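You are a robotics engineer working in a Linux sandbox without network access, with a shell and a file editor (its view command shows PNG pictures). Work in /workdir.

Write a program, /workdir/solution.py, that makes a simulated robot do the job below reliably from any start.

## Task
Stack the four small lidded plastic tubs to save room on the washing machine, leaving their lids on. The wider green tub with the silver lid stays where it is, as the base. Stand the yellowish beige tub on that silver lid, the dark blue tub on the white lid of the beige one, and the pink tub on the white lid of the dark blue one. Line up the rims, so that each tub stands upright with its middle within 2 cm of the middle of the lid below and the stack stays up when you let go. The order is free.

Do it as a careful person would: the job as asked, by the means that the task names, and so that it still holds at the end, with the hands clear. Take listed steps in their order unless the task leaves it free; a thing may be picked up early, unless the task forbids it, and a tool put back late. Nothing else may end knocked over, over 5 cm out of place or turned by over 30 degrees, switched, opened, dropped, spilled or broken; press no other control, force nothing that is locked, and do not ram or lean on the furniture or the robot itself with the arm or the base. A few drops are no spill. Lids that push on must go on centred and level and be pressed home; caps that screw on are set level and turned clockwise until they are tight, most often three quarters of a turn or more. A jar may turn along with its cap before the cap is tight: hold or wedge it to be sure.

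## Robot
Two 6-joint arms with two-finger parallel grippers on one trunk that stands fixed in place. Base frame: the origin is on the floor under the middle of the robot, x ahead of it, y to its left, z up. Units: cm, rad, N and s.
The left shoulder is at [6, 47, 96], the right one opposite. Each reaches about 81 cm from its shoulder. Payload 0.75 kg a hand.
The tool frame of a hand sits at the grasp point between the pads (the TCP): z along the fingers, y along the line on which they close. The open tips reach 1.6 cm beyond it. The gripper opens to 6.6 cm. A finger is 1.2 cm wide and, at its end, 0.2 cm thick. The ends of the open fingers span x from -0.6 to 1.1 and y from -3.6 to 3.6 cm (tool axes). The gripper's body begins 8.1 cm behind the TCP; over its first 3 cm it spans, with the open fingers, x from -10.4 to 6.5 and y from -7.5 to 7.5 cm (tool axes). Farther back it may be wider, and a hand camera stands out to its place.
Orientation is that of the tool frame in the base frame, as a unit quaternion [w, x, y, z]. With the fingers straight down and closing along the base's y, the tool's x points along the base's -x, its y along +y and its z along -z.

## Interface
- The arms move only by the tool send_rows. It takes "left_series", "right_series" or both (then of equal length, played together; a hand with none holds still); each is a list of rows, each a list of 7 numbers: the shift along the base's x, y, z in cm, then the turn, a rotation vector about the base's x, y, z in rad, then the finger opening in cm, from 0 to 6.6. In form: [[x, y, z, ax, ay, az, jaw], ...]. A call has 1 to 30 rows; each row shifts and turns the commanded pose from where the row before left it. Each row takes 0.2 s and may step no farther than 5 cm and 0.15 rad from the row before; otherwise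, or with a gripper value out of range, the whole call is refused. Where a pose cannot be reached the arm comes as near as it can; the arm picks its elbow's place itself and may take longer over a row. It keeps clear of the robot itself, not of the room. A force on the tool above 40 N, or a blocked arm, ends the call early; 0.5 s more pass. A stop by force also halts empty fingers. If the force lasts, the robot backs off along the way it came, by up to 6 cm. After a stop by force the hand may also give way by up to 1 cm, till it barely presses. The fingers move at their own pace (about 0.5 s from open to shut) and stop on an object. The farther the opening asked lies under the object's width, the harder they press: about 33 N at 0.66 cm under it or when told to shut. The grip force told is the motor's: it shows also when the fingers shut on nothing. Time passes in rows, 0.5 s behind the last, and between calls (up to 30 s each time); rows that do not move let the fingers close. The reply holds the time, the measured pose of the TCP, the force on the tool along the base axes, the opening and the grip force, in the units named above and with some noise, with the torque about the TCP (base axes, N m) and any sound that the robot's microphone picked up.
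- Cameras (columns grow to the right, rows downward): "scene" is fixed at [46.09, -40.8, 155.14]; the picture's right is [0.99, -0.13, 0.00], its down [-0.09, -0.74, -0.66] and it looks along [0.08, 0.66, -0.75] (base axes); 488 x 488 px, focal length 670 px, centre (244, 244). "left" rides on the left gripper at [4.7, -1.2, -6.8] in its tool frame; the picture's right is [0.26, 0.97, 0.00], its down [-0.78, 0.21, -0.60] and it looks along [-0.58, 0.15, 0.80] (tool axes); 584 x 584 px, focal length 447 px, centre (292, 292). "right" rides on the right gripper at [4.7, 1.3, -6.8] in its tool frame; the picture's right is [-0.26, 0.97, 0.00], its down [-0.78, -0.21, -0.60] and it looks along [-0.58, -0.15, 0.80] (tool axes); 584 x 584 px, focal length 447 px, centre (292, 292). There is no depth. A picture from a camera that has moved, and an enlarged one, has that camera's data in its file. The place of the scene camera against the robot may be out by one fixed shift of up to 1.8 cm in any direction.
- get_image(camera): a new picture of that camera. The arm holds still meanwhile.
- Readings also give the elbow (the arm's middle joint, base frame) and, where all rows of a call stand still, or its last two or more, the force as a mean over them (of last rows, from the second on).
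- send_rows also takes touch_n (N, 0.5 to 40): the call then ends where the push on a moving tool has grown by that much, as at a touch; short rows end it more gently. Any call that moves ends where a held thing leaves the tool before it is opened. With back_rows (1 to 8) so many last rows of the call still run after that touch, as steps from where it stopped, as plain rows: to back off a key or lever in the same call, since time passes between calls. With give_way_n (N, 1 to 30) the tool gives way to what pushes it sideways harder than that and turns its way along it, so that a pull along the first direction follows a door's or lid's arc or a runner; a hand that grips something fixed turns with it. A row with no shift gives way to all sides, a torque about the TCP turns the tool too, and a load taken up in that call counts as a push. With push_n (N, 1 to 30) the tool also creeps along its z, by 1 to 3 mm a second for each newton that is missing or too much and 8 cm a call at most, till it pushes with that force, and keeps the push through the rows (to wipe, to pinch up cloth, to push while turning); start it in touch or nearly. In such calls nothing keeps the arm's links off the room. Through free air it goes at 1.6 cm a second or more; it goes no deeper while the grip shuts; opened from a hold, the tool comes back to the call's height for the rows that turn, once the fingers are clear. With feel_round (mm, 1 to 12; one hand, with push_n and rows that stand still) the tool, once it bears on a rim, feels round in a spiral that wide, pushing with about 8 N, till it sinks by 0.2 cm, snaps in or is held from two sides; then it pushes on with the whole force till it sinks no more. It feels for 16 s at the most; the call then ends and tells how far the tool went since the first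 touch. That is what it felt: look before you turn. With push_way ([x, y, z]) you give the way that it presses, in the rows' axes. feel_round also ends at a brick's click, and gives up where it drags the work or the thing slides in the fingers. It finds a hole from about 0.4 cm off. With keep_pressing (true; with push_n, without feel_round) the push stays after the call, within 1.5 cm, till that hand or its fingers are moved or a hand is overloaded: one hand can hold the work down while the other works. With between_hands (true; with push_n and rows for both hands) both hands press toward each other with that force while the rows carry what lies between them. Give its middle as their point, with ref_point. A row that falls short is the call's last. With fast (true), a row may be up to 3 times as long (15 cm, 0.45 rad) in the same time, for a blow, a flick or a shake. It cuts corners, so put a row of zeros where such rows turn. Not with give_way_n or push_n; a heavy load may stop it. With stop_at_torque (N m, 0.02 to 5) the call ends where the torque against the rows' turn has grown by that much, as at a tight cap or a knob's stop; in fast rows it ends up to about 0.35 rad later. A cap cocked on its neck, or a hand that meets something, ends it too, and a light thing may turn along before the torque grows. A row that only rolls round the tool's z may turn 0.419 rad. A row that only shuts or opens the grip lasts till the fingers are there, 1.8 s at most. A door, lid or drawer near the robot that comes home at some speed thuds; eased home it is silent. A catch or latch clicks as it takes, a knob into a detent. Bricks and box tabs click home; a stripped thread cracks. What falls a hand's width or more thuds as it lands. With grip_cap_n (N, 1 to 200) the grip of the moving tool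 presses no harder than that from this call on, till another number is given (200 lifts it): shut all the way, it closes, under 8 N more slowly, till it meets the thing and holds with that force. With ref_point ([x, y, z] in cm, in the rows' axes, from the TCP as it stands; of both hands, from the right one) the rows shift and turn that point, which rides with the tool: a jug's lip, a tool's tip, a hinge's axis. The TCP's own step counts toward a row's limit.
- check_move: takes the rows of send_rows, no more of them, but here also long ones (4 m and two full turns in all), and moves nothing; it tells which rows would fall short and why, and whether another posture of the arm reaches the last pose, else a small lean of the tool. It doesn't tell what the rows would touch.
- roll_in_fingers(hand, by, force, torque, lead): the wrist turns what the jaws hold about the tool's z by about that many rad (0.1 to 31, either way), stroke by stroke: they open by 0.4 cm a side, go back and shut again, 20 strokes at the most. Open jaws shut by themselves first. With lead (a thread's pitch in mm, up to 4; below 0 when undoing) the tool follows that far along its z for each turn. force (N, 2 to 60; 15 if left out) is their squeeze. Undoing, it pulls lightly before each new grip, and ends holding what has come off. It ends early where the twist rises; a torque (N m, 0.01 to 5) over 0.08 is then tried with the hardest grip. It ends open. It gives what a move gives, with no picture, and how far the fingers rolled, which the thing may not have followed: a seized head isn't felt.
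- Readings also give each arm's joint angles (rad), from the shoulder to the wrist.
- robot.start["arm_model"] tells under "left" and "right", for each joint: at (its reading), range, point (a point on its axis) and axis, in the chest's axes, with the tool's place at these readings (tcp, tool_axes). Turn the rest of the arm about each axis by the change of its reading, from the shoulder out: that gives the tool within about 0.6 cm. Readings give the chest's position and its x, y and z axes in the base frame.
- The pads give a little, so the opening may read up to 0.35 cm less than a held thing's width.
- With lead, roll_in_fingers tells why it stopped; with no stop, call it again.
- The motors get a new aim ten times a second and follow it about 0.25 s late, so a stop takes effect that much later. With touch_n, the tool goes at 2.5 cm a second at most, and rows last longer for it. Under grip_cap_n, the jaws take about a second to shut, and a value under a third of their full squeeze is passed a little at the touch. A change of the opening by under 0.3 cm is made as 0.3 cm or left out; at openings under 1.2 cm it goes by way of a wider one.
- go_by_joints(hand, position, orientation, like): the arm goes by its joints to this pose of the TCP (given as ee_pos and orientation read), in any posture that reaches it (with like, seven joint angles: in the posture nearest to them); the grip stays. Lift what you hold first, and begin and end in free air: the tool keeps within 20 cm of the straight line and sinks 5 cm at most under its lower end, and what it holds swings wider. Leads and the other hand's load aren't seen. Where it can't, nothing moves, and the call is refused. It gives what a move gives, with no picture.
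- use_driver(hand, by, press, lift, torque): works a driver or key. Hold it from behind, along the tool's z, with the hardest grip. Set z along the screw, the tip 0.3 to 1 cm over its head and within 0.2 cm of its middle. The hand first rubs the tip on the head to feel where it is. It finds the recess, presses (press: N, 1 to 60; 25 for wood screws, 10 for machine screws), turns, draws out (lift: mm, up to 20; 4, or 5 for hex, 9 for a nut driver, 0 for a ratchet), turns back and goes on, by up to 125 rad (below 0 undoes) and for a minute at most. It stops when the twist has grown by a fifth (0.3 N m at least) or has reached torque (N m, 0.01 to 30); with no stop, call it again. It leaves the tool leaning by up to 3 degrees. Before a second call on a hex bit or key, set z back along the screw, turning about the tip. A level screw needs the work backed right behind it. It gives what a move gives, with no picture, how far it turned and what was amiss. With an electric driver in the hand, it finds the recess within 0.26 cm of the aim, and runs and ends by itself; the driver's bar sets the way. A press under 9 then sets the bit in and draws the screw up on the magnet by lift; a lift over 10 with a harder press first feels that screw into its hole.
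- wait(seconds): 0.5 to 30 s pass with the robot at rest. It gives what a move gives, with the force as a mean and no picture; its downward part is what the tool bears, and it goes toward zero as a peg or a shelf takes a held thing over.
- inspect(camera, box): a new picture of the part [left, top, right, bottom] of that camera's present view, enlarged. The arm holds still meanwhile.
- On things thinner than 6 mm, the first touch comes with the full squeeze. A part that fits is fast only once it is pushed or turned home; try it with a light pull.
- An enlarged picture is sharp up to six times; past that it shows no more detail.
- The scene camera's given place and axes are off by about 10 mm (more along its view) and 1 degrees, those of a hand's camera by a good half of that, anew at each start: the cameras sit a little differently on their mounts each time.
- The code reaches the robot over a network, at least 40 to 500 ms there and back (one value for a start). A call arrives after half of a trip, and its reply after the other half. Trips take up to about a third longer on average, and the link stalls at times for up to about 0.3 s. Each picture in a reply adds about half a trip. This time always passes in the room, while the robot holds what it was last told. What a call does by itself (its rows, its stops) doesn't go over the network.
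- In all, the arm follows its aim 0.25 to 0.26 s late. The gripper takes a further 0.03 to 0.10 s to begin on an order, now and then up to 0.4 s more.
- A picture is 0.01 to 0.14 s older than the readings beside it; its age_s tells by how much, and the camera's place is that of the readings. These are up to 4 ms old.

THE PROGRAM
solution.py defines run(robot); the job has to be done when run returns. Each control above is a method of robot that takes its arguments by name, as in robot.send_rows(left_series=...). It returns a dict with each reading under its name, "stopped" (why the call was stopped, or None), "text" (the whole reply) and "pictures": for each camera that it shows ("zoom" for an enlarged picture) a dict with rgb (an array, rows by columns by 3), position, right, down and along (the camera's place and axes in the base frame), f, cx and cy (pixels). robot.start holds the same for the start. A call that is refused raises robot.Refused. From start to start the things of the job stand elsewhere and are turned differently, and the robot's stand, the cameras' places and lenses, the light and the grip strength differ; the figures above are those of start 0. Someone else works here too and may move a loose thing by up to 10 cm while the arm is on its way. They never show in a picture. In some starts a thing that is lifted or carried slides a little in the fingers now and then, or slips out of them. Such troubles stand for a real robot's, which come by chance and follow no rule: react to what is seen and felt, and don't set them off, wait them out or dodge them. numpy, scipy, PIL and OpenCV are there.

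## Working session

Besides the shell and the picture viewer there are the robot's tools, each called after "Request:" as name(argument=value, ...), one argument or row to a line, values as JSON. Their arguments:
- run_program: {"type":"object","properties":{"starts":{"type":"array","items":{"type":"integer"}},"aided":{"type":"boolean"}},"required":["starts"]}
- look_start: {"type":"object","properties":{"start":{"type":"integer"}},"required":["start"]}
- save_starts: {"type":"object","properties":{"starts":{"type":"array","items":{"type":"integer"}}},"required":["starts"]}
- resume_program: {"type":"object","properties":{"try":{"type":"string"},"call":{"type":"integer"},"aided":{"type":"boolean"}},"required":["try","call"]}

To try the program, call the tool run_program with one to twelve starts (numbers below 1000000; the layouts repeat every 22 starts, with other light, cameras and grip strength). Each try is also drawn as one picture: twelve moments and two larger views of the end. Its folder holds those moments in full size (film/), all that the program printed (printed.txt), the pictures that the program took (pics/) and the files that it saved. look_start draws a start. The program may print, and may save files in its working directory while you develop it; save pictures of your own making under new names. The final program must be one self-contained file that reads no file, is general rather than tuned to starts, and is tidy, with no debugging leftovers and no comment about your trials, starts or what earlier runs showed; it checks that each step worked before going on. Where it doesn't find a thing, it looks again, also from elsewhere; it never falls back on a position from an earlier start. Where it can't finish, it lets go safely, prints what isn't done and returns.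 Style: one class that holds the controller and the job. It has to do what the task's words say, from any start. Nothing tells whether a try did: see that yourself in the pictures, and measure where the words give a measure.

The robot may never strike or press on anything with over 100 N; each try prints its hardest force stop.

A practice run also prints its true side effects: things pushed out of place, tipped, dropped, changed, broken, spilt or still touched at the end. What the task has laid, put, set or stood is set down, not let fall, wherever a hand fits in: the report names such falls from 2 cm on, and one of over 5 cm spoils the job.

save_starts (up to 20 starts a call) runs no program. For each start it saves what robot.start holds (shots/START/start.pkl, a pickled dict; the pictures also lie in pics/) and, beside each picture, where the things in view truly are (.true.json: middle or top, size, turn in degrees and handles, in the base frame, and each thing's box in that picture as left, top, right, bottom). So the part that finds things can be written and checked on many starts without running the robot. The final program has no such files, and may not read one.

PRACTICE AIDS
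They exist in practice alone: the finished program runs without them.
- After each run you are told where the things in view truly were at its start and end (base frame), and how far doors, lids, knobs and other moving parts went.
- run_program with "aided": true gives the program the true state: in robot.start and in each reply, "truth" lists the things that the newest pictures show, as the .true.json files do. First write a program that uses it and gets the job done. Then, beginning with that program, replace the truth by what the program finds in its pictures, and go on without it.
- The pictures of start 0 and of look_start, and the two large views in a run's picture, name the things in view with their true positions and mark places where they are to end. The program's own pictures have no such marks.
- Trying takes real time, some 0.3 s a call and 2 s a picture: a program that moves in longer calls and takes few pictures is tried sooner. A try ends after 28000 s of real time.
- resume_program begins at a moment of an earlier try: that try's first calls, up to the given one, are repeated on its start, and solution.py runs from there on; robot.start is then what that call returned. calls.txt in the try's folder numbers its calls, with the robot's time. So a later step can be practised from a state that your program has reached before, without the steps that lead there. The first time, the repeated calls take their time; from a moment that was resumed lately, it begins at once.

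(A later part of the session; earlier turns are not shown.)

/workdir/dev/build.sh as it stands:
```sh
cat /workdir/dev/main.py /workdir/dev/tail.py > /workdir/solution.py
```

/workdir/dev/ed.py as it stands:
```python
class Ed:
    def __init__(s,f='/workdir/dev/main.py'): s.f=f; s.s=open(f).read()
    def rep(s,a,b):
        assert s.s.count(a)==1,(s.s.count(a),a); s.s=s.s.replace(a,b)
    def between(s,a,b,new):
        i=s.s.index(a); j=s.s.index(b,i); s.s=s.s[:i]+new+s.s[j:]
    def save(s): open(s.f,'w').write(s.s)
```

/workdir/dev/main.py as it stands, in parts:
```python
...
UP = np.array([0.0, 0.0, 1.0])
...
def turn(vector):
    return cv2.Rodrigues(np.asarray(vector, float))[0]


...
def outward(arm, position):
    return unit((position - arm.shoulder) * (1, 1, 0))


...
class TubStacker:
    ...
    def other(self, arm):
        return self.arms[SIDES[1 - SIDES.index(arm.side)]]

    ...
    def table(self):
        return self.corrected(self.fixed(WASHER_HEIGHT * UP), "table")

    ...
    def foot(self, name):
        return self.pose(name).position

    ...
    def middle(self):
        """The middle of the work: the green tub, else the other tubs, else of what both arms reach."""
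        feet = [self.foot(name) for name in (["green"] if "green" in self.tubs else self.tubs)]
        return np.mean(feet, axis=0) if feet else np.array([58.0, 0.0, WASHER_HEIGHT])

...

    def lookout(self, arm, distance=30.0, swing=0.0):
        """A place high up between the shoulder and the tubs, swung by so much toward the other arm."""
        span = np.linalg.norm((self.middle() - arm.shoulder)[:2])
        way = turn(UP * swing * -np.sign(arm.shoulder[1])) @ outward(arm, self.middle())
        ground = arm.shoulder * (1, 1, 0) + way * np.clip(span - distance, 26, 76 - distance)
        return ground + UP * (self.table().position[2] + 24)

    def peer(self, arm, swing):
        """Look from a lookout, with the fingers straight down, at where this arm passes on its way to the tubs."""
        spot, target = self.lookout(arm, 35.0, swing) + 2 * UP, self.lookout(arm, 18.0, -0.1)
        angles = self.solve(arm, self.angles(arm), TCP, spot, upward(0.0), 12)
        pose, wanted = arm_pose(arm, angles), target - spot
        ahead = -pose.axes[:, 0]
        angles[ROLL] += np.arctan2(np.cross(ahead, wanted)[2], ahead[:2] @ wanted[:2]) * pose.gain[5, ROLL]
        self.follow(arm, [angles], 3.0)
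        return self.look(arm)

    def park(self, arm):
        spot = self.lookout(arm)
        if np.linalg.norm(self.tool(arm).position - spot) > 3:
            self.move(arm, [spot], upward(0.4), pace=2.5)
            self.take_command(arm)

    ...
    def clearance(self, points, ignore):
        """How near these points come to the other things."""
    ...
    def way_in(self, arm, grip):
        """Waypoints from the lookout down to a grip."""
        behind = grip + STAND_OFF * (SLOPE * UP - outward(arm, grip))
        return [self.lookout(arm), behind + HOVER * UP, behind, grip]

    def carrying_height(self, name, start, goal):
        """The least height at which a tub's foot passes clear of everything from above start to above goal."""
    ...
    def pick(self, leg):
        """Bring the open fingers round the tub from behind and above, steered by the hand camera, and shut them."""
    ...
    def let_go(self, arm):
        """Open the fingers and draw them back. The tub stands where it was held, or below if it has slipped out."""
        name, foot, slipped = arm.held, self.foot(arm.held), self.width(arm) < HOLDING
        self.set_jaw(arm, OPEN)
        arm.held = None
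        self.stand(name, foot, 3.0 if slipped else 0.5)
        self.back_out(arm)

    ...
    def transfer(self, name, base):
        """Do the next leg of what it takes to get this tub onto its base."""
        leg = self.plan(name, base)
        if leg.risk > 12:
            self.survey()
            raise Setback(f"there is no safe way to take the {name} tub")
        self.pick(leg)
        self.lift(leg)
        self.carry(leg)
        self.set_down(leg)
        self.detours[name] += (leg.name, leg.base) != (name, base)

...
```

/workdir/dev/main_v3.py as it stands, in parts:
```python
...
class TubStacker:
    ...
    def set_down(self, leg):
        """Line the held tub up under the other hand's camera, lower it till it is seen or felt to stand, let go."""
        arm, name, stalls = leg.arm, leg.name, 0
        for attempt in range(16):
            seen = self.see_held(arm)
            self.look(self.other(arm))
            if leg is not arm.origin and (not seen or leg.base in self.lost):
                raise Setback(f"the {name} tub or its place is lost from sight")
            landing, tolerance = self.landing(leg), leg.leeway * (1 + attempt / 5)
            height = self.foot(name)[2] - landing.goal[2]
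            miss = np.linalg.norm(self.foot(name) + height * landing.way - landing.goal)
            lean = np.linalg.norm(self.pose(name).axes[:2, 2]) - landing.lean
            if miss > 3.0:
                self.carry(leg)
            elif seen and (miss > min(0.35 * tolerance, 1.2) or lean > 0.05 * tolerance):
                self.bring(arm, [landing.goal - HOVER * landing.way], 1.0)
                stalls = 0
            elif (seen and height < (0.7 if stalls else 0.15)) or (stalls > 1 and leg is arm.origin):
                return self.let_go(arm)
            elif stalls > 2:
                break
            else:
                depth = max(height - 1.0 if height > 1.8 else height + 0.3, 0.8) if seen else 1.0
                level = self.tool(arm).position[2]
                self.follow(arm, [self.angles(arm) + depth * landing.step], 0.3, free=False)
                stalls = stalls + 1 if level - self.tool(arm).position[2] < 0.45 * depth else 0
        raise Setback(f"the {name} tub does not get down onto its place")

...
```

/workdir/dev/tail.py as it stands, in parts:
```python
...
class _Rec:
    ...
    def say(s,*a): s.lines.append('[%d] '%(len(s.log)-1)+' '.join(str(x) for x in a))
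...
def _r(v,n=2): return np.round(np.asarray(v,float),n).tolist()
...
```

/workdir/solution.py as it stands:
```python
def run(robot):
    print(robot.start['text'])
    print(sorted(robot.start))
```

```bash
cd /workdir/runs; sed -e 's/\[[-0-9., ]*\] e\[/ e[/g' 012_start20/trace.txt | grep -E '^\[(1[0-9]|2[0-2]|3[0-9]|4[0-9]|50)\]' | grep -v '    hold' | cut -c1-210; cd ../dev; python -c "import ast;ast.parse(open('main.py').read())"; sed -n '/def set_down/,/def let_go/p' main.py
```

```text
[10] look left beige e[0.4, 0.6, -0.3]; blue e[0.1, 0.8, -0.3]; green e[0.3, 0.8, -0.3] | gr(0.92 0.88 0.88 d0.11 a1.0) be(0.94 0.96 0.48 d0.31 a0.8) bl(0.85 0.98 1.00 d0.17 a0.2) 
[12] move right t 27.9 [33.7, -70.9, 110.0] err(rad,lat,z) [0.17, 0.02, 0.21] lean [0.1, 1.1] q [-0.71, 0.05, 1.36, -0.0, 1.74, -0.16] F [-10.4, 9.9, -9.8] w 6.59
[13] joint right t 34.2 [40.8, -25.3, 110.7] err [0.03, -0.19, 0.03] q [0.56, 0.2, 1.16, 0.0, 1.79, -0.17] F [-14.8, -9.1, -10.9] w 6.59
[14] mount right True
[14] look right beige e[-0.3, 0.6, -0.2]; blue e[-0.3, 0.7, -0.2]; green e[-0.3, 0.7, -0.2]; pink e[-0.3, 0.6, -0.2] | gr(0.90 0.82 1.00 d2.03 a5.6) be(0.89 0.98 1.00 d0.60 a1.2) bl(0.90 0.96 0.54 d0.08 a1.1) p
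[15] joint right t 37.9 [46.0, -38.1, 110.8] err [-0.02, 0.11, 0.02] q [0.21, 0.19, 1.14, 0.0, 1.78, -1.08] F [-13.6, -2.9, -8.2] w 6.59
[16] look right beige e[-0.3, 0.5, -0.3]; blue e[-0.4, 0.7, -0.3]; green e[-0.3, 0.6, -0.3]; pink e[-0.4, 0.5, -0.3] | gr(0.85 0.95 0.82 d0.54 a1.9) be(0.84 0.96 1.00 d0.09 a1.1) bl(0.68 0.96 0.94 d0.24 a1.3) p
[17] joint right t 43.5 [29.3, -13.2, 110.7] err [0.04, 0.08, -0.06] q [0.96, 0.18, 1.17, 0.0, 1.74, 0.96] F [12.7, 16.2, 8.1] w 6.59
[18] look right beige e[-0.4, 0.5, -0.3]; pink e[-0.4, 0.5, -0.2] | be(0.93 1.00 1.00 d0.30 a0.8) pi(0.90 1.00 0.45 d0.07 a0.6) 
[19] move right t 49.5 [40.7, -16.8, 108.7] err(rad,lat,z) [0.05, -0.08, -0.07] lean [0.2, 0.1] q [0.71, 0.08, 1.43, -0.0, 1.21, -0.15] F [12.7, 11.7, 7.1] w 6.59
[20] look right beige e[-0.4, 0.5, -0.3]; blue e[-0.5, 0.6, -0.3]; green e[-0.4, 0.6, -0.3]; pink e[-0.4, 0.5, -0.3] | gr(0.92 0.91 0.93 d0.09 a0.4) be(0.93 0.99 1.00 d0.24 a0.4) bl(0.85 0.99 1.00 d0.17 a1.2) p
[20] PLAN beige green : beige -> pink right tilt 38.0 risk 2.05 goal [52.1, -1.5, 90.2] cpu 2.6
[21] move right t 56.7 [58.0, -12.3, 95.3] err(rad,lat,z) [-0.04, -0.02, -0.05] lean [0.2, -0.2] q [0.6, 0.55, 1.26, 0.0, 0.63, -0.1] F [-16.6, -11.3, -1.3] w 6.59
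[22] look left beige e[-0.4, 0.5, -0.3]; blue e[-0.5, 0.6, -0.3]; green e[-0.4, 0.6, -0.3] | gr(0.92 0.88 0.89 d0.10 a1.0) be(0.93 0.98 0.46 d0.26 a0.9) bl(0.85 0.98 1.00 d0.13 a0.2) 
[30] jaw right 0.0 5.91 19.0 F [-18.9, -13.9, 0.5]
[31] look right beige e[-0.6, 0.3, -0.1] | be(0.99 1.00 0.61 d0.02 a0.5) 
[32] move right t 73.2 [61.9, -9.7, 86.9] err(rad,lat,z) [0.12, 0.1, 0.44] lean [-0.4, -0.2] q [0.6, 0.79, 0.99, 0.0, 0.66, -0.1] F [0.3, 1.3, -10.1] w 5.91
[33] look right beige e[-0.6, 0.3, -0.1] | be(1.00 0.82 0.61 d0.09 a0.2) 
[34] move right t 76.8 [61.9, -9.7, 93.2] err(rad,lat,z) [-0.08, -0.12, 0.06] lean [0.2, 0.1] q [0.59, 0.76, 0.84, 0.0, 0.85, -0.11] F [-3.2, -1.4, 2.3] w 5.91
[35] look right beige e[-0.6, 0.2, -0.1] tilt1; green e[-0.5, 0.4, -0.2] | gr(0.94 0.89 0.62 d0.22 a0.6) be(0.99 0.98 0.62 d0.13 a0.1) 
[37] move right t 85.9 [51.5, -2.0, 93.4] err(rad,lat,z) [-0.15, -0.08, -0.09] lean [0.1, 0.0] q [0.79, 0.6, 1.11, 0.0, 0.73, -0.09] F [4.2, 2.8, 5.1] w 5.91
[38] look right beige e[-0.6, 0.3, -0.1] | be(0.98 0.90 0.64 d0.12 a0.1) 
[39] look left blue e[-0.6, 0.4, -0.2]; green e[-0.5, 0.4, -0.2] | gr(0.90 0.86 0.84 d0.08 a0.9) bl(0.85 0.98 1.00 d0.12 a0.2) 
[40] joint right t 89.2 [51.8, -2.0, 95.3] err [-0.01, -0.03, 0.13] q [0.79, 0.62, 1.14, -0.0, 0.68, -0.09] F [3.2, 2.1, 4.5] w 5.91
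[41] look right beige e[-0.6, 0.3, -0.2] | be(0.98 0.90 0.65 d0.04 a0.1) 
[42] look left blue e[-0.6, 0.4, -0.2]; green e[-0.5, 0.4, -0.2] | gr(0.91 0.87 0.85 d0.08 a0.8) bl(0.85 0.98 1.00 d0.06 a0.4) 
[43] joint right t 92.4 [51.8, -1.8, 94.1] err [0.0, 0.13, 0.18] q [0.79, 0.64, 1.15, -0.0, 0.65, -0.09] F [1.3, 1.5, 4.8] w 5.91
[44] look right beige e[-0.6, 0.2, -0.2] | be(0.98 0.89 0.69 d0.14 a0.2) 
[45] look left blue e[-0.6, 0.4, -0.2]; green e[-0.5, 0.4, -0.2] | gr(0.91 0.86 0.85 d0.06 a0.8) bl(0.85 0.98 1.00 d0.05 a0.4) 
[46] jaw right 6.6 6.59 0.0 F [-9.3, -8.9, 0.6]
[47] joint right t 98.7 [47.5, -5.3, 99.2] err [0.09, 0.24, 0.08] q [0.79, 0.51, 1.13, 0.0, 1.0, -0.09] F [1.6, 0.4, -8.0] w 6.59
[48] move right t 102.2 [40.7, -16.8, 108.9] err(rad,lat,z) [0.15, -0.1, -0.08] lean [0.0, -0.1] q [0.71, 0.08, 1.43, 0.0, 1.2, -0.17] F [12.5, 12.3, 4.7] w 6.59
[49] look left blue e[-0.6, 0.4, -0.2]; green e[-0.5, 0.4, -0.2] | gr(0.91 0.91 0.86 d0.08 a0.8) bl(0.85 0.99 1.00 d0.07 a0.3) 
[50] look right beige e[-0.6, 0.2, -0.1]; blue e[-0.6, 0.4, -0.2]; green e[-0.5, 0.3, -0.2]; pink e[-0.6, 0.3, -0.1] | gr(0.95 0.90 0.55 d0.18 a0.7) be(0.93 0.88 1.00 d0.23 a0.1) bl(0.81 0.97 0.73 d0.10 a1.0) p
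[50] PLAN beige green : beige -> green left tilt 59.0 risk 1.41 goal [64.0, 3.3, 90.3] cpu 0.0
    def set_down(self, leg):
        """Line the held tub up under the other hand's camera, lower it till it is seen or felt to stand, let go."""
        arm, name, stalls, base_seen = leg.arm, leg.name, 0, not leg.base
        for attempt in range(16):
            self.feel_hold(arm)
            sighted = self.look_with_both()
            seen, base_seen = name in sighted, base_seen or leg.base in sighted
            if leg is not arm.origin and (not seen or not base_seen or leg.base in self.lost):
                raise Setback(f"the {name} tub or its place is lost from sight")
            landing, tolerance = self.landing(leg), leg.leeway * (1 + attempt / 5)
            height = self.foot(name)[2] - landing.goal[2]
            miss = np.linalg.norm(self.foot(name) + height * landing.way - landing.goal)
            lean = np.linalg.norm(self.pose(name).axes[:2, 2]) - landing.lean
            if miss > 3.0:
                self.carry(leg)
            elif seen and (miss > min(0.35 * tolerance, 1.2) or lean > 0.05 * tolerance):
                self.bring(arm, [landing.goal - HOVER * landing.way], 1.0)
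                stalls = 0
            elif (seen and height < (0.7 if stalls else 0.15)) or (stalls > 1 and leg is arm.origin):
                return self.let_go(arm)
            elif stalls > 2:
                break
            else:
                depth = max(height - 1.0 if height > 1.8 else height + 0.3, 0.8) if seen else 1.0
                level = self.tool(arm).position[2]
                self.follow(arm, [self.angles(arm) + depth * landing.step], 0.3, free=False)
                stalls = stalls + 1 if level - self.tool(arm).position[2] < 0.45 * depth else 0
        raise Setback(f"the {name} tub does not get down onto its place")

    def let_go(self, arm):
```

```bash
cd /workdir/dev; python - <<'EOF'
from ed import Ed
e=Ed()
e.rep("(not seen or not base_seen or leg.base in self.lost)","(not seen or leg.base in self.lost)")
e.rep("""            elif (seen and height < (0.7 if stalls else 0.15)) or (stalls > 1 and leg is arm.origin):
                return self.let_go(arm)
            elif stalls > 2:""","""            elif (stalls and height < 0.7) or (base_seen and height < 0.15) if seen else stalls > 1:
                return self.let_go(arm)
            elif stalls > 1 and leg is arm.origin:
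                return self.let_go(arm)
            elif stalls > 2 or height < -1.5:""")
e.between("            elif (stalls and height < 0.7)","            elif stalls > 2 or","""            elif (seen and standing) or (stalls > 1 and leg is arm.origin):
                return self.let_go(arm)
""")
e.rep("""            if miss > 3.0:
""","""            standing = height < 0.7 if stalls else base_seen and height < 0.15
            if miss > 3.0:
""")
e.between("    def lookout(self","    def peer(","""    def lookout(self, arm, target, distance=30.0, swing=0.0):
        \"\"\"A place high up between the shoulder and a target, swung by so much toward the other arm.\"\"\"
        span = np.linalg.norm((target - arm.shoulder)[:2])
        way = turn(UP * swing * -np.sign(arm.shoulder[1])) @ outward(arm, target)
        ground = arm.shoulder * (1, 1, 0) + way * np.clip(span - distance, 26, 76 - distance)
        return ground + UP * (self.table().position[2] + 24)

""")
e.rep("self.lookout(arm, 35.0, swing) + 2 * UP, self.lookout(arm, 18.0, -0.1)","self.lookout(arm, self.middle(), 35, swing) + 2 * UP, self.lookout(arm, self.middle(), 18, -0.1)")
e.rep("""    def park(self, arm):
        spot = self.lookout(arm)
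""","""    def park(self, arm, target=None):
        \"\"\"Take a hand to the lookout from which it watches this target, or the middle of the work.\"\"\"
        spot = self.lookout(arm, self.middle() if target is None else target)
""")
e.rep("[self.lookout(arm), behind","[self.lookout(arm, self.middle()), behind")
e.rep("""        self.pick(leg)
        self.lift(leg)""","""        self.park(self.other(leg.arm), leg.goal)
        self.pick(leg)
        self.lift(leg)""")
e.save()
EOF
cat > moved.py <<'EOF'

# ================= experiment: act as if a tub had been moved, by falsifying where it is believed to be =================
class _Moved(_Dbg):
    done=None
    def fake(s,name,far):
        rng=np.random.default_rng(int(abs(s.robot.start['left_ee_pos'][1]*100))+len(s.done))
        for _ in range(200):
            a=rng.uniform(0,6.28); d=rng.uniform(*far)*np.array([np.cos(a),np.sin(a),0]); p=s.foot(name)+d
            if s.clearance(p+np.outer([1,4],UP),name)>5 and p[0]>39 and p[0]<66:
                s.tubs[name].position=s.tubs[name].position+d; s.robot.say('FAKE',name,_r(d,1)); return
    def transfer(s,name,base):
        s.done=s.done or []
        if name not in s.done and not s.tubs[name].support:
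            s.done.append(name); s.fake(name,(2,5) if len(s.done)==2 else (5,10))
        super().transfer(name,base)
    def lift(s,leg):
        super().lift(leg)
        if leg.base=='green' and 'green' not in s.done: s.done.append('green'); s.fake('green',(3,10))
_Dbg=_Moved
EOF
cat main.py tail.py moved.py > ../solution.py; python -c "import ast;ast.parse(open('../solution.py').read())"; awk 'length>120{print FILENAME":"FNR}' main.py
```

```text
main.py:887
```

Request:
run_program(
  starts=[20,23,25,33,35,37],
  aided=true,
)

```text
start 20: the program ran to its end; ended at 484 s after 253 calls; force stops 1, the hardest at 40 N; side effects: none; picture: runs/015_start20/film.png
truly, at the start (base frame, cm): body butter jar middle [62.5, -10.0, 87.5], turned 90.0 degrees; clay mask lid middle [64.5, 3.0, 89.8], turned 90.0 degrees; night cream jar middle [62.5, 16.0, 87.0], turned 90.0 degrees; body butter lid middle [62.5, -10.0, 90.8], turned 90.0 degrees; sugar scrub jar middle [52.5, -2.0, 87.0], turned 90.0 degrees; night cream lid middle [62.5, 16.0, 89.8], turned 90.0 degrees; sugar scrub lid middle [52.5, -2.0, 89.8], turned 90.0 degrees; washing machine soap drawer middle [45.3, 13.6, 77.0], slid to 0.0 (shut 0.0, open 20.0); tumble dryer start button middle [35.0, 32.5, 76.0], slid to -0.0 (shut 0.0, open 0.2); washing machine program dial middle [36.2, -4.5, 77.6], turned to -0.0 degrees (shut 0.0, open 315.0); clay mask jar middle [64.5, 3.0, 87.0], turned 90.0 degrees; tap spout middle [76.5, -70.0, 113.0], turned to 0.0 degrees (shut 0.0, open 60.0)
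truly, at the end (base frame, cm): body butter jar middle [64.0, 2.9, 93.0], turned 108.0 degrees; clay mask lid middle [64.6, 3.0, 89.8], turned 90.0 degrees; night cream jar middle [63.4, 2.8, 99.0], turned 85.0 degrees; body butter lid middle [64.0, 2.9, 96.3], turned 108.0 degrees; sugar scrub jar middle [63.1, 3.0, 104.4], turned 102.0 degrees; night cream lid middle [63.4, 2.8, 101.7], turned 85.0 degrees; dosing cup middle [52.1, -23.0, 88.5], turned 90.0 degrees; sugar scrub lid middle [63.1, 3.0, 107.2], turned 102.0 degrees; washing machine soap drawer middle [45.3, 13.6, 77.0], slid to 0.0 (shut 0.0, open 20.0); washing machine program dial middle [36.2, -4.5, 77.6], turned to -0.0 degrees (shut 0.0, open 315.0); jug of liquid wash middle [72.1, -23.0, 91.5], turned -90.0 degrees; clay mask jar middle [64.6, 3.0, 87.0], turned 90.0 degrees; glass cleaner spray trigger middle [80.6, 20.7, 107.5], turned to -0.0 degrees (shut 0.0, open 20.0); glass cleaner spray middle [80.6, 17.0, 98.5], turned -90.0 degrees; limescale remover spray trigger middle [80.6, 4.7, 107.5], turned to -0.0 degrees (shut 0.0, open 20.0)
truly, parts that move: washing machine soap drawer slides from 0 (shut) to 200 (open) mm: 0 at the start, 0 to 0 on the way, 0 at the end; tumble dryer start button slides from 0 (shut) to 2 (open) mm: -0 at the start, -0 to -0 on the way, -0 at the end; washing machine program dial turns from 0 (shut) to 315 (open) degrees: -0 at the start, -0 to -0 on the way, -0 at the end; tap spout turns from 0 (shut) to 60 (open) degrees: 0 at the start, 0 to 0 on the way, 0 at the end; tumble dryer program dial turns from 0 (shut) to 315 (open) degrees: -0 at the start, -0 to -0 on the way, -0 at the end; tumble dryer power button slides from 0 (shut) to 2 (open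) mm: -0 at the start, -0 to -0 on the way, -0 at the end; glass cleaner spray trigger turns from 0 (shut) to 20 (open) degrees: -0 at the start, -0 to -0 on the way, -0 at the end; limescale remover spray trigger turns from 0 (shut) to 20 (open) degrees: -0 at the start, -0 to -0 on the way, -0 at the end
Setback: the beige tub is not where it was.
Setback: the beige tub or its place is lost from sight.
Setback: the left arm's move is cut short: stopped in row 11 (left hand): the force on the tool passed its limit at 40 N (the readings are from after the stop); the commanded pose is now the measured one.
Setback: the blue tub is not where it was.
Setback: the pink tub is not where it was.
The tubs are stacked, 0.5, 0.6, 0.4 cm off the middles of the lids below.

start 23: the program ran to its end; ended at 311 s after 190 calls; force stops 0; side effects: none; picture: runs/015_start23/film.png
truly, at the start (base frame, cm): body butter jar middle [55.0, -16.9, 87.5], turned 90.0 degrees; clay mask lid middle [57.0, -3.9, 89.8], turned 90.0 degrees; night cream jar middle [55.0, 9.1, 87.0], turned 90.0 degrees; body butter lid middle [55.0, -16.9, 90.8], turned 90.0 degrees; sugar scrub jar middle [45.0, -8.9, 87.0], turned 90.0 degrees; night cream lid middle [55.0, 9.1, 89.8], turned 90.0 degrees; dosing cup middle [44.6, -29.9, 88.5], turned 90.0 degrees; sugar scrub lid middle [45.0, -8.9, 89.8], turned 90.0 degrees; washing machine power button middle [37.0, -20.0, 76.0], slid to -0.0 (shut 0.0, open 0.2); washing machine start button middle [37.0, -30.5, 76.0], slid to -0.0 (shut 0.0, open 0.2); washing machine program dial middle [36.2, -4.5, 77.6], turned to -0.0 degrees (shut 0.0, open 315.0); clay mask jar middle [57.0, -3.9, 87.0], turned 90.0 degrees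; jug of liquid wash middle [64.6, -29.9, 91.5], turned -90.0 degrees; washing machine soap drawer middle [45.3, 13.6, 77.0], slid to 0.0 (shut 0.0, open 20.0); tumble dryer start button middle [35.0, 32.5, 76.0], slid to -0.0 (shut 0.0, open 0.2)
truly, at the end (base frame, cm): body butter jar middle [57.0, -3.8, 93.0], turned 99.0 degrees; clay mask lid middle [57.0, -3.8, 89.8], turned 90.0 degrees; night cream jar middle [56.7, -4.2, 99.0], turned 83.0 degrees; body butter lid middle [57.0, -3.8, 96.3], turned 99.0 degrees; sugar scrub jar middle [56.8, -4.0, 104.4], turned 85.0 degrees; night cream lid middle [56.7, -4.2, 101.7], turned 83.0 degrees; dosing cup middle [44.6, -29.9, 88.5], turned 90.0 degrees; sugar scrub lid middle [56.8, -4.0, 107.2], turned 85.0 degrees; washing machine power button middle [37.0, -20.0, 76.0], slid to -0.0 (shut 0.0, open 0.2); washing machine soap drawer middle [45.3, 13.6, 77.0], slid to 0.0 (shut 0.0, open 20.0); jug of liquid wash middle [64.6, -29.9, 91.5], turned -90.0 degrees; washing machine program dial middle [36.2, -4.5, 77.6], turned to -0.0 degrees (shut 0.0, open 315.0); clay mask jar middle [57.0, -3.8, 87.0], turned 90.0 degrees; glass cleaner spray trigger middle [80.6, 20.7, 107.5], turned to -0.0 degrees (shut 0.0, open 20.0)
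truly, parts that move: washing machine power button slides from 0 (shut) to 2 (open) mm: -0 at the start, -0 to -0 on the way, -0 at the end; washing machine start button slides from 0 (shut) to 2 (open) mm: -0 at the start, -0 to -0 on the way, -0 at the end; washing machine program dial turns from 0 (shut) to 315 (open) degrees: -0 at the start, -0 to -0 on the way, -0 at the end; washing machine soap drawer slides from 0 (shut) to 200 (open) mm: 0 at the start, 0 to 0 on the way, 0 at the end; tumble dryer start button slides from 0 (shut) to 2 (open) mm: -0 at the start, -0 to -0 on the way, -0 at the end; tumble dryer power button slides from 0 (shut) to 2 (open) mm: -0 at the start, -0 to -0 on the way, -0 at the end; glass cleaner spray trigger turns from 0 (shut) to 20 (open) degrees: -0 at the start, -0 to -0 on the way, -0 at the end; washer tap lever turns from 0 (shut) to 90 (open) degrees: -0 at the start, -0 to -0 on the way, -0 at the end
Setback: the beige tub is not where it was.
Setback: the place for the beige tub is out of reach.
Setback: the blue tub is not where it was.
Setback: the pink tub is not where it was.
The tubs are stacked, 0.1, 0.5, 0.3 cm off the middles of the lids below.

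start 25: the program ran to its end; ended at 335 s after 182 calls; force stops 0; side effects: none; picture: runs/015_start25/film.png
truly, at the start (base frame, cm): body butter jar middle [55.0, -14.1, 87.5], turned 90.0 degrees; clay mask lid middle [57.0, -1.1, 89.8], turned 90.0 degrees; night cream jar middle [55.0, 11.9, 87.0], turned 90.0 degrees; body butter lid middle [55.0, -14.1, 90.8], turned 90.0 degrees; sugar scrub jar middle [45.0, -6.1, 87.0], turned 90.0 degrees; night cream lid middle [55.0, 11.9, 89.8], turned 90.0 degrees; sugar scrub lid middle [45.0, -6.1, 89.8], turned 90.0 degrees; washing machine soap drawer middle [45.3, 13.6, 77.0], slid to 0.0 (shut 0.0, open 20.0); washing machine program dial middle [36.2, -4.5, 77.6], turned to -0.0 degrees (shut 0.0, open 315.0); clay mask jar middle [57.0, -1.1, 87.0], turned 90.0 degrees; tumble dryer start button middle [35.0, 32.5, 76.0], slid to -0.0 (shut 0.0, open 0.2); washing machine power button middle [37.0, -20.0, 76.0], slid to -0.0 (shut 0.0, open 0.2); dosing cup middle [44.6, -27.1, 88.5], turned 90.0 degrees
truly, at the end (base frame, cm): body butter jar middle [56.7, -0.9, 93.0], turned 100.0 degrees; clay mask lid middle [57.0, -1.1, 89.8], turned 90.0 degrees; night cream jar middle [56.7, -0.8, 99.0], turned 80.0 degrees; body butter lid middle [56.7, -0.9, 96.3], turned 100.0 degrees; sugar scrub jar middle [56.4, -0.7, 104.4], turned 88.0 degrees; night cream lid middle [56.6, -0.8, 101.7], turned 80.0 degrees; dosing cup middle [44.6, -27.1, 88.5], turned 90.0 degrees; sugar scrub lid middle [56.4, -0.7, 107.2], turned 88.0 degrees; washing machine power button middle [37.0, -20.0, 76.0], slid to -0.0 (shut 0.0, open 0.2); washing machine soap drawer middle [45.3,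 13.6, 77.0], slid to 0.0 (shut 0.0, open 20.0); washing machine program dial middle [36.2, -4.5, 77.6], turned to -0.0 degrees (shut 0.0, open 315.0); jug of liquid wash middle [64.6, -27.1, 91.5], turned -90.0 degrees; clay mask jar middle [57.0, -1.1, 87.0], turned 90.0 degrees
truly, parts that move: washing machine soap drawer slides from 0 (shut) to 200 (open) mm: 0 at the start, 0 to 0 on the way, 0 at the end; washing machine program dial turns from 0 (shut) to 315 (open) degrees: -0 at the start, -0 to -0 on the way, -0 at the end; tumble dryer start button slides from 0 (shut) to 2 (open) mm: -0 at the start, -0 to -0 on the way, -0 at the end; washing machine power button slides from 0 (shut) to 2 (open) mm: -0 at the start, -0 to -0 on the way, -0 at the end; tumble dryer program dial turns from 0 (shut) to 315 (open) degrees: -0 at the start, -0 to -0 on the way, -0 at the end; glass cleaner spray trigger turns from 0 (shut) to 20 (open) degrees: -0 at the start, -0 to -0 on the way, -0 at the end; tumble dryer power button slides from 0 (shut) to 2 (open) mm: -0 at the start, -0 to -0 on the way, -0 at the end; tap spout turns from 0 (shut) to 60 (open) degrees: 0 at the start, 0 to 0 on the way, 0 at the end
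Setback: the beige tub is not where it was.
Setback: the blue tub is not where it was.
Setback: the pink tub is not where it was.
The tubs are stacked, 0.4, 0.1, 0.3 cm off the middles of the lids below.

start 33: the program ran to its end; ended at 357 s after 227 calls; force stops 0; side effects: none; picture: runs/015_start33/film.png
truly, at the start (base frame, cm): body butter jar middle [60.1, -20.0, 87.5], turned 90.0 degrees; clay mask lid middle [62.1, -7.0, 89.8], turned 90.0 degrees; night cream jar middle [60.1, 6.0, 87.0], turned 90.0 degrees; body butter lid middle [60.1, -20.0, 90.8], turned 90.0 degrees; sugar scrub jar middle [50.1, -12.0, 87.0], turned 90.0 degrees; night cream lid middle [60.1, 6.0, 89.8], turned 90.0 degrees; tumble dryer start button middle [35.0, 22.5, 76.0], slid to -0.0 (shut 0.0, open 0.2); washing machine soap drawer middle [45.3, 3.6, 77.0], slid to 0.0 (shut 0.0, open 20.0); sugar scrub lid middle [50.1, -12.0, 89.8], turned 90.0 degrees; washing machine program dial middle [36.2, -14.5, 77.6], turned to -0.0 degrees (shut 0.0, open 315.0); tumble dryer power button middle [35.0, 33.0, 76.0], slid to -0.0 (shut 0.0, open 0.2); clay mask jar middle [62.1, -7.0, 87.0], turned 90.0 degrees
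truly, at the end (base frame, cm): body butter jar middle [62.4, -6.8, 93.0], turned 100.0 degrees; clay mask lid middle [62.1, -7.0, 89.8], turned 90.0 degrees; night cream jar middle [62.4, -6.9, 99.0], turned 62.0 degrees; body butter lid middle [62.4, -6.8, 96.3], turned 100.0 degrees; sugar scrub jar middle [62.3, -7.1, 104.4], turned 89.0 degrees; night cream lid middle [62.4, -6.9, 101.7], turned 62.0 degrees; dosing cup middle [49.7, -33.0, 88.5], turned 90.0 degrees; sugar scrub lid middle [62.3, -7.1, 107.2], turned 89.0 degrees; washing machine program dial middle [36.2, -14.5, 77.6], turned to -0.0 degrees (shut 0.0, open 315.0); washing machine soap drawer middle [45.3, 3.6, 77.0], slid to 0.0 (shut 0.0, open 20.0); clay mask jar middle [62.1, -7.0, 87.0], turned 90.0 degrees; jug of liquid wash middle [69.7, -33.0, 91.5], turned -90.0 degrees; glass cleaner spray trigger middle [80.6, 10.7, 107.5], turned to -0.0 degrees (shut 0.0, open 20.0); glass cleaner spray middle [80.6, 7.0, 98.5], turned -90.0 degrees
truly, parts that move: tumble dryer start button slides from 0 (shut) to 2 (open) mm: -0 at the start, -0 to -0 on the way, -0 at the end; washing machine soap drawer slides from 0 (shut) to 200 (open) mm: 0 at the start, 0 to 0 on the way, 0 at the end; washing machine program dial turns from 0 (shut) to 315 (open) degrees: -0 at the start, -0 to -0 on the way, -0 at the end; tumble dryer power button slides from 0 (shut) to 2 (open) mm: -0 at the start, -0 to -0 on the way, -0 at the end; tumble dryer program dial turns from 0 (shut) to 315 (open) degrees: -0 at the start, -0 to -0 on the way, -0 at the end; glass cleaner spray trigger turns from 0 (shut) to 20 (open) degrees: -0 at the start, -0 to -0 on the way, -0 at the end; washing machine power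 button slides from 0 (shut) to 2 (open) mm: -0 at the start, -0 to -0 on the way, -0 at the end; washing machine start button slides from 0 (shut) to 2 (open) mm: -0 at the start, -0 to -0 on the way, -0 at the end
Setback: the beige tub is not where it was.
Setback: the blue tub is not where it was.
Setback: the left arm's move is cut short: stopped in row 8 (left hand): the held thing left the tool; the commanded pose is now the measured one.
Setback: the pink tub is not where it was.
The tubs are stacked, 0.3, 0.1, 0.2 cm off the middles of the lids below.

start 35: the program ran to its end; ended at 360 s after 185 calls; force stops 0; side effects: none; picture: runs/015_start35/film.png
truly, at the start (base frame, cm): body butter jar middle [55.0, -4.5, 87.5], turned 90.0 degrees; clay mask lid middle [57.0, 8.5, 89.8], turned 90.0 degrees; night cream jar middle [55.0, 21.5, 87.0], turned 90.0 degrees; body butter lid middle [55.0, -4.5, 90.8], turned 90.0 degrees; sugar scrub jar middle [45.0, 3.5, 87.0], turned 90.0 degrees; night cream lid middle [55.0, 21.5, 89.8], turned 90.0 degrees; sugar scrub lid middle [45.0, 3.5, 89.8], turned 90.0 degrees; washing machine soap drawer middle [45.3, 23.6, 77.0], slid to 0.0 (shut 0.0, open 20.0); clay mask jar middle [57.0, 8.5, 87.0], turned 90.0 degrees; washing machine program dial middle [36.2, 5.5, 77.6], turned to -0.0 degrees (shut 0.0, open 315.0); tumble dryer start button middle [35.0, 42.5, 76.0], slid to -0.0 (shut 0.0, open 0.2); dosing cup middle [44.6, -17.5, 88.5], turned 90.0 degrees
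truly, at the end (base frame, cm): body butter jar middle [57.0, 8.4, 93.0], turned 113.0 degrees; clay mask lid middle [57.0, 8.5, 89.8], turned 90.0 degrees; night cream jar middle [56.7, 8.3, 99.0], turned 79.0 degrees; body butter lid middle [57.0, 8.4, 96.3], turned 113.0 degrees; sugar scrub jar middle [56.4, 8.0, 104.4], turned 99.0 degrees; night cream lid middle [56.7, 8.3, 101.7], turned 79.0 degrees; dosing cup middle [44.6, -17.5, 88.5], turned 90.0 degrees; sugar scrub lid middle [56.4, 8.0, 107.2], turned 99.0 degrees; washing machine power button middle [37.0, -10.0, 76.0], slid to -0.0 (shut 0.0, open 0.2); jug of liquid wash middle [64.6, -17.5, 91.5], turned -90.0 degrees; washing machine soap drawer middle [45.3, 23.6, 77.0], slid to 0.0 (shut 0.0, open 20.0); clay mask jar middle [57.0, 8.5, 87.0], turned 90.0 degrees; washing machine program dial middle [36.2, 5.5, 77.6], turned to -0.0 degrees (shut 0.0, open 315.0)
truly, parts that move: washing machine soap drawer slides from 0 (shut) to 200 (open) mm: 0 at the start, 0 to 0 on the way, 0 at the end; washing machine program dial turns from 0 (shut) to 315 (open) degrees: -0 at the start, -0 to -0 on the way, -0 at the end; tumble dryer start button slides from 0 (shut) to 2 (open) mm: -0 at the start, -0 to -0 on the way, -0 at the end; tumble dryer program dial turns from 0 (shut) to 315 (open) degrees: -0 at the start, -0 to -0 on the way, -0 at the end; tumble dryer power button slides from 0 (shut) to 2 (open) mm: -0 at the start, -0 to -0 on the way, -0 at the end; tap spout turns from 0 (shut) to 60 (open) degrees: 0 at the start, 0 to 0 on the way, 0 at the end; washing machine power button slides from 0 (shut) to 2 (open) mm: -0 at the start, -0 to -0 on the way, -0 at the end; washing machine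 start button slides from 0 (shut) to 2 (open) mm: -0 at the start, -0 to -0 on the way, -0 at the end
Setback: the beige tub is not where it was.
Setback: the blue tub is not where it was.
Setback: the pink tub is not where it was.
The tubs are stacked, 0.1, 0.3, 0.4 cm off the middles of the lids below.

start 37: the program ran to its end; ended at 360 s after 181 calls; force stops 0; side effects: none; picture: runs/015_start37/film.png
truly, at the start (base frame, cm): body butter jar middle [60.0, -13.7, 87.5], turned 90.0 degrees; clay mask lid middle [62.0, -0.7, 89.8], turned 90.0 degrees; night cream jar middle [60.0, 12.3, 87.0], turned 90.0 degrees; body butter lid middle [60.0, -13.7, 90.8], turned 90.0 degrees; sugar scrub jar middle [50.0, -5.7, 87.0], turned 90.0 degrees; night cream lid middle [60.0, 12.3, 89.8], turned 90.0 degrees; sugar scrub lid middle [50.0, -5.7, 89.8], turned 90.0 degrees; washing machine program dial middle [41.2, 0.5, 77.6], turned to -0.0 degrees (shut 0.0, open 315.0); washing machine soap drawer middle [50.3, 18.6, 77.0], slid to 0.0 (shut 0.0, open 20.0); tumble dryer start button middle [40.0, 37.5, 76.0], slid to -0.0 (shut 0.0, open 0.2); clay mask jar middle [62.0, -0.7, 87.0], turned 90.0 degrees
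truly, at the end (base frame, cm): body butter jar middle [62.1, -0.3, 93.0], turned 98.0 degrees; clay mask lid middle [62.0, -0.7, 89.8], turned 90.0 degrees; night cream jar middle [62.2, -0.7, 99.0], turned 84.0 degrees; body butter lid middle [62.1, -0.3, 96.3], turned 98.0 degrees; sugar scrub jar middle [62.5, -1.3, 104.4], turned 86.0 degrees; night cream lid middle [62.2, -0.7, 101.7], turned 84.0 degrees; dosing cup middle [49.6, -26.7, 88.5], turned 90.0 degrees; sugar scrub lid middle [62.5, -1.3, 107.2], turned 86.0 degrees; washing machine power button middle [42.0, -15.0, 76.0], slid to -0.0 (shut 0.0, open 0.2); washing machine soap drawer middle [50.3, 18.6, 77.0], slid to 0.0 (shut 0.0, open 20.0); jug of liquid wash middle [69.6, -26.7, 91.5], turned -90.0 degrees; washing machine program dial middle [41.2, 0.5, 77.6], turned to -0.0 degrees (shut 0.0, open 315.0); clay mask jar middle [62.0, -0.7, 87.0], turned 90.0 degrees
truly, parts that move: washing machine program dial turns from 0 (shut) to 315 (open) degrees: -0 at the start, -0 to -0 on the way, -0 at the end; washing machine soap drawer slides from 0 (shut) to 200 (open) mm: 0 at the start, 0 to 0 on the way, 0 at the end; tumble dryer start button slides from 0 (shut) to 2 (open) mm: -0 at the start, -0 to -0 on the way, -0 at the end; tumble dryer program dial turns from 0 (shut) to 315 (open) degrees: -0 at the start, -0 to -0 on the way, -0 at the end; tumble dryer power button slides from 0 (shut) to 2 (open) mm: -0 at the start, -0 to -0 on the way, -0 at the end; washing machine power button slides from 0 (shut) to 2 (open) mm: -0 at the start, -0 to -0 on the way, -0 at the end; washing machine start button slides from 0 (shut) to 2 (open) mm: -0 at the start, -0 to -0 on the way,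 -0 at the end; washer tap lever turns from 0 (shut) to 90 (open) degrees: -0 at the start, -0 to -0 on the way, -0 at the end
Setback: the beige tub is not where it was.
Setback: the blue tub is not where it was.
Setback: the pink tub is not where it was.
The tubs are stacked, 0.4, 0.4, 0.7 cm off the middles of the lids below.
```

```bash
cd /workdir/runs; grep -B14 -A22 'STOP' 015_start20/trace.txt | sed -e 's/\[[-0-9., ]*\] e\[/ e[/g' | grep -v '    hold' | cut -c1-220; grep -c SHORT 015*/trace.txt; grep -E 'FAKE|PLAN' 015_start20/trace.txt | cut -c1-120
```

```text
[87] move left t 170.9 [52.0, -1.6, 92.4] err(rad,lat,z) [0.05, -0.14, 0.59] lean [0.7, 1.5] q [0.8, 0.59, 1.33, 0.01, 0.17, 0.06] F [-1.1, 1.4, -12.4] w 5.87
[88] look left  |  
[89] look right beige e[-0.4, 0.3, -0.1] tilt2; green e[-0.5, 0.3, -0.1]; pink e[-0.5, 0.3, -0.0] | gr(0.93 0.70 0.40 d0.03 a0.5) be(0.96 1.00 0.67 d0.30 a0.8) pi(0.91 1.00 1.00 d0.53 a0.3) 
[90] move left t 173.9 [52.0, -1.6, 93.4] err(rad,lat,z) [0.05, -0.05, 0.31] lean [-0.1, 0.2] q [0.8, 0.59, 1.31, -0.01, 0.2, 0.04] F [-1.1, 2.7, -11.7] w 5.87
[91] look left beige e[-0.4, 0.3, 0.0] | be(0.99 1.00 0.41 d0.13 a0.3) 
[91] FAKE green [-2.1, -8.8, 0.0]
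[93] move left t 185.5 [61.7, -5.3, 93.4] err(rad,lat,z) [-0.08, -0.15, -0.41] lean [-2.2, 1.9] q [0.75, 1.02, 0.55, 0.0, 0.49, 0.03] F [3.4, -4.7, 5.0] w 5.87
[94] look left beige e[-0.5, 0.2, 0.0] tilt2 | be(0.99 0.94 0.42 d0.13 a1.5) 
[95] look right beige e[-0.6, 0.2, -0.0] tilt2; blue e[-0.5, 0.3, -0.1]; pink e[-0.5, 0.3, -0.0] | be(0.85 0.96 0.61 d0.19 a1.3) bl(0.91 1.00 0.69 d0.09 a1.0) pi(0.90 1.00 1.00 d0.08 a0.7) LOST ['green']
[95] PRINT Setback: the beige tub or its place is lost from sight.
[96] STOP stopped in row 11 (left hand): the force on the tool passed its limit at 40 N (the readings are from after the stop); the commanded pose is now the measured one | ['t: 190.3', 'stops so far: 1, the hardest at 4
[96] move left t 190.3 [52.0, -1.6, 93.5] err(rad,lat,z) [8.24, 3.85, 6.57] lean [-3.2, 1.9] q [0.75, 0.94, 0.49, -0.0, 0.62, 0.03] F [-17.8, 17.5, -3.5] w 5.87
[96] PRINT Setback: the left arm's move is cut short: stopped in row 11 (left hand): the force on the tool passed its limit at 40 N (the readings are from after the stop); the commanded pose is now the measured one.
[99] move left t 203.1 [52.0, -1.6, 93.5] err(rad,lat,z) [-0.13, -0.05, -0.11] lean [-0.1, -0.6] q [0.8, 0.59, 1.31, 0.02, 0.21, 0.02] F [3.5, -3.6, 4.9] w 5.87
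[100] look left  |  LOST ['green']
[101] look right beige e[-0.5, 0.2, -0.0] tilt1; pink e[-0.5, 0.3, -0.0] | be(0.95 1.00 0.66 d0.29 a0.6) pi(0.91 0.98 1.00 d0.29 a0.4) LOST ['green']
[102] joint left t 207.1 [51.9, -1.7, 95.3] err [0.01, 0.06, -0.0] q [0.8, 0.62, 1.34, 0.0, 0.16, 0.02] F [3.5, -2.9, 5.0] w 5.87
[103] look left beige e[-0.4, 0.2, 0.0] tilt1 | be(0.98 1.00 0.40 d0.08 a0.3) LOST ['green']
[104] look right beige e[-0.4, 0.1, -0.0] tilt1; pink e[-0.5, 0.2, -0.0] | be(0.96 1.00 0.60 d0.14 a0.6) pi(0.91 1.00 1.00 d0.50 a0.4) LOST ['green']
[105] joint left t 210.8 [51.9, -1.6, 94.2] err [0.06, 0.09, 0.28] q [0.8, 0.63, 1.35, -0.03, 0.14, 0.06] F [-0.1, 0.9, 5.1] w 5.87
[106] look left beige e[-0.5, 0.2, -0.1] tilt1 | be(0.98 1.00 0.44 d0.07 a0.2) LOST ['green']
[107] look right beige e[-0.5, 0.2, -0.0]; pink e[-0.5, 0.2, -0.0] | be(0.93 0.96 0.57 d0.09 a0.2) pi(0.91 1.00 1.00 d0.51 a0.5) LOST ['green']
[108] jaw left 6.6 6.59 0.1 F [3.7, -5.5, 6.2]
[109] joint left t 217.6 [49.6, 1.2, 98.0] err [0.16, 0.18, 0.09] q [0.8, 0.5, 1.34, -0.0, 0.46, 0.04] F [1.6, -3.0, -8.1] w 6.59
[110] move left t 222.0 [39.5, 15.5, 109.0] err(rad,lat,z) [0.24, -0.06, -0.29] lean [-0.0, 0.3] q [0.76, 0.09, 1.42, -0.0, 1.22, 0.12] F [-0.2, -0.6, -9.4] w 6.59
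[112] move right t 225.2 [37.8, -23.4, 109.0] err(rad,lat,z) [0.03, 0.22, -0.19] lean [0.5, 0.1] q [0.64, -0.13, 1.68, -0.0, 1.17, -0.15] F [11.6, 10.4, 6.6] w 6.59
[114] look left beige e[-0.5, 0.2, -0.0]; blue e[-0.5, 0.3, -0.0]; green e[-0.5, 0.2, -0.0]; pink e[-0.5, 0.3, 0.0] | gr*(0.93 0.99 1.00 d0.86 a2.4) be(0.93 0.92 0.92 d0.28 a0.2) bl(0.86 0.97 1.00 d0.15 a0.2) pi(0.89 0.9
[115] look right beige e[-0.5, 0.2, -0.0]; green e[-0.5, 0.2, -0.0]; pink e[-0.5, 0.3, 0.0] | gr(0.95 0.98 0.57 d0.03 a0.7) be(0.97 1.00 0.65 d0.43 a2.4) pi(0.95 1.00 0.68 d0.08 a0.3) 
015_start20/trace.txt:0
015_start23/trace.txt:0
015_start25/trace.txt:0
015_start33/trace.txt:0
015_start35/trace.txt:0
015_start37/trace.txt:0
[22] FAKE beige [-8.3, -4.1, 0.0]
[22] PLAN beige green : pink -> None left tilt 41.0 risk 1.0 goal [52.1, 13.7, 84.8] cpu 2.7
[33] PLAN beige green : beige -> pink right tilt 38.0 risk 2.04 goal [52.0, -1.6, 90.4] cpu 1.1
[73] PLAN beige green : beige -> green left tilt 59.0 risk 1.43 goal [64.0, 3.3, 90.4] cpu 0.0
[91] FAKE green [-2.1, -8.8, 0.0]
[115] PLAN beige green : beige -> green left tilt 59.0 risk 1.43 goal [64.0, 3.2, 90.5] cpu 0.0
[158] FAKE blue [-5.8, 6.8, 0.0]
[158] PLAN blue beige : blue -> beige left tilt 59.0 risk 2.0 goal [63.5, 3.1, 97.0] cpu 0.0
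[167] PLAN blue beige : blue -> beige left tilt 59.0 risk 1.99 goal [63.5, 3.1, 96.9] cpu 0.0
[212] FAKE pink [-1.7, -6.6, 0.0]
[212] PLAN pink blue : pink -> blue left tilt 62.0 risk 2.29 goal [62.9, 3.1, 102.3] cpu 0.0
[219] PLAN pink blue : pink -> blue left tilt 62.0 risk 2.28 goal [62.9, 3.1, 102.3] cpu 0.0
```

```bash
cd /workdir/runs; grep -B8 -A4 'out of reach' 015_start23/trace.txt | sed -e 's/\[[-0-9., ]*\] e\[/ e[/g' | grep -v '    hold' | cut -c1-200; grep 'FAKE green' 015*/trace.txt;  grep -A26 'STOP' 015_start33/trace.txt | grep -E 'STOP|look|PLAN' | head -5 | cut -c1-250
```

```text
[41] move right t 73.1 [54.8, -17.0, 86.8] err(rad,lat,z) [0.08, -0.02, 0.58] lean [-0.6, -0.2] q [0.55, 0.48, 1.48, 0.0, 0.62, 0.06] F [-0.7, -0.4, -10.3] w 5.87
[42] look right beige e[-0.2, -0.3, -0.2] | be(1.00 0.95 0.75 d0.09 a0.3) 
[43] move right t 75.0 [54.8, -17.0, 93.3] err(rad,lat,z) [0.1, -0.08, -0.11] lean [0.1, 0.2] q [0.55, 0.43, 1.36, 0.0, 0.81, 0.08] F [1.3, 0.3, -10.2] w 5.87
[44] look right beige e[-0.2, -0.3, -0.1]; green e[-0.2, -0.1, -0.2] | gr(0.94 0.93 0.51 d0.09 a0.4) be(1.00 0.95 0.71 d0.10 a0.3) 
[44] FAKE green [4.4, 2.8, 0.0]
[44] PRINT Setback: the place for the beige tub is out of reach.
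[45] move left t 77.1 [38.6, 18.5, 108.8] err(rad,lat,z) [-0.08, 0.01, 0.29] lean [-0.1, 0.1] q [0.72, -0.02, 1.54, 0.0, 1.18, -0.0] F [-6.8, 6.5, -2.9] w 6.59
[47] move right t 81.2 [54.8, -17.2, 87.8] err(rad,lat,z) [0.11, -0.08, 0.29] lean [-0.5, -0.2] q [0.54, 0.47, 1.48, 0.0, 0.64, 0.07] F [1.9, 1.3, 4.6] w 5.87
[48] look left beige e[-0.1, -0.3, -0.1]; blue e[-0.3, -0.1, -0.2]; green e[-0.3, -0.1, -0.2]; pink e[-0.3, -0.2, -0.2] | REJ:gr(0.26 0.92 1.00 d5.23 a1.3) gr*(0.90 0.91 1.00 d0.14 a1.3) be(0.94 0.90 
015_start20/trace.txt:[91] FAKE green [-2.1, -8.8, 0.0]
015_start23/trace.txt:[44] FAKE green [4.4, 2.8, 0.0]
015_start25/trace.txt:[82] FAKE green [-5.9, 3.1, 0.0]
015_start33/trace.txt:[50] FAKE green [2.6, -6.3, 0.0]
015_start35/trace.txt:[83] FAKE green [-4.7, 3.9, 0.0]
015_start37/trace.txt:[48] FAKE green [-2.2, 2.1, 0.0]
[98] STOP stopped in row 8 (left hand): the held thing left the tool; the commanded pose is now the measured one | ['t: 167.2']
[106] look left beige e[0.0, -0.2, -0.3]; blue e[0.1, -0.2, -0.3]; green e[0.0, -0.2, -0.3]; pink e[-0.0, -0.2, -0.3] | gr(0.93 0.99 1.00 d0.08 a0.9) be(0.92 0.97 1.00 d0.11 a0.3) bl(0.58 0.99 1.00 d2.20 a0.7) pi(0.79 0.74 0.41 d0.06 a0.1) 
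[107] look right beige e[0.0, -0.2, -0.3]; blue e[0.1, -0.2, -0.3]; green e[0.0, -0.2, -0.3]; pink e[-0.0, -0.2, -0.3] | gr(0.93 0.86 1.00 d0.16 a0.7) be(0.81 1.00 1.00 d0.24 a0.4) bl(0.81 0.99 1.00 d0.33 a0.6) pi(0.88 0.99 1.00 d0.03 a0.4) 
[107] PLAN blue beige : blue -> None left tilt 50.0 risk 1.02 goal [50.1, 6.2, 84.7] cpu 1.6
[111] look left green e[0.1, -0.2, -0.3] | gr(0.98 0.97 0.42 d0.21 a0.9) 
```

```bash
cd /workdir/dev; python - <<'EOF'
from ed import Ed
e=Ed()
e.rep("""                        best = Record(risk=risk, name=name, arm=arm, tilt=tilt, goal=goal, base=base, leeway=1 if base else 2)
""","""                        best = Record(risk=risk, arm=arm, tilt=tilt, **task)
""")
e.rep("""        height = self.carrying_height(name, start, goal)
        for arm in self.arms.values():
            over = [np.append(foot[:2], height) + lift for foot in (start, goal)]
""","""        task = dict(name=name, goal=goal, base=base, leeway=1 if base else 2)
        height = self.carrying_height(name, start, goal)
        over = [np.append(foot[:2], height) + lift for foot in (start, goal)]
        for arm in self.arms.values():
""")
e.save()
EOF
cp main.py main_v4.py; sh build.sh; python -m pyflakes main.py 2>&1 | head; awk 'length>120{print FILENAME":"FNR}' main.py
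cat > brief.sh <<'EOF'
# brief.sh 016 : plans and setbacks of a batch
for d in /workdir/runs/$1_*; do echo "== $(basename $d)"; grep -E 'PLAN|PRINT Set|SHORT|REFUSED|Traceback' $d/trace.txt | sed -e 's/PLAN [a-z]* [a-zA-Z]* : //; s/ goal.*//; s/PRINT Setback: //; s/tilt //; s/ risk / r/' | cut -c1-110 | tr '\n' ';'; echo; done
EOF
```

```text
python3.13: No module named pyflakes
```

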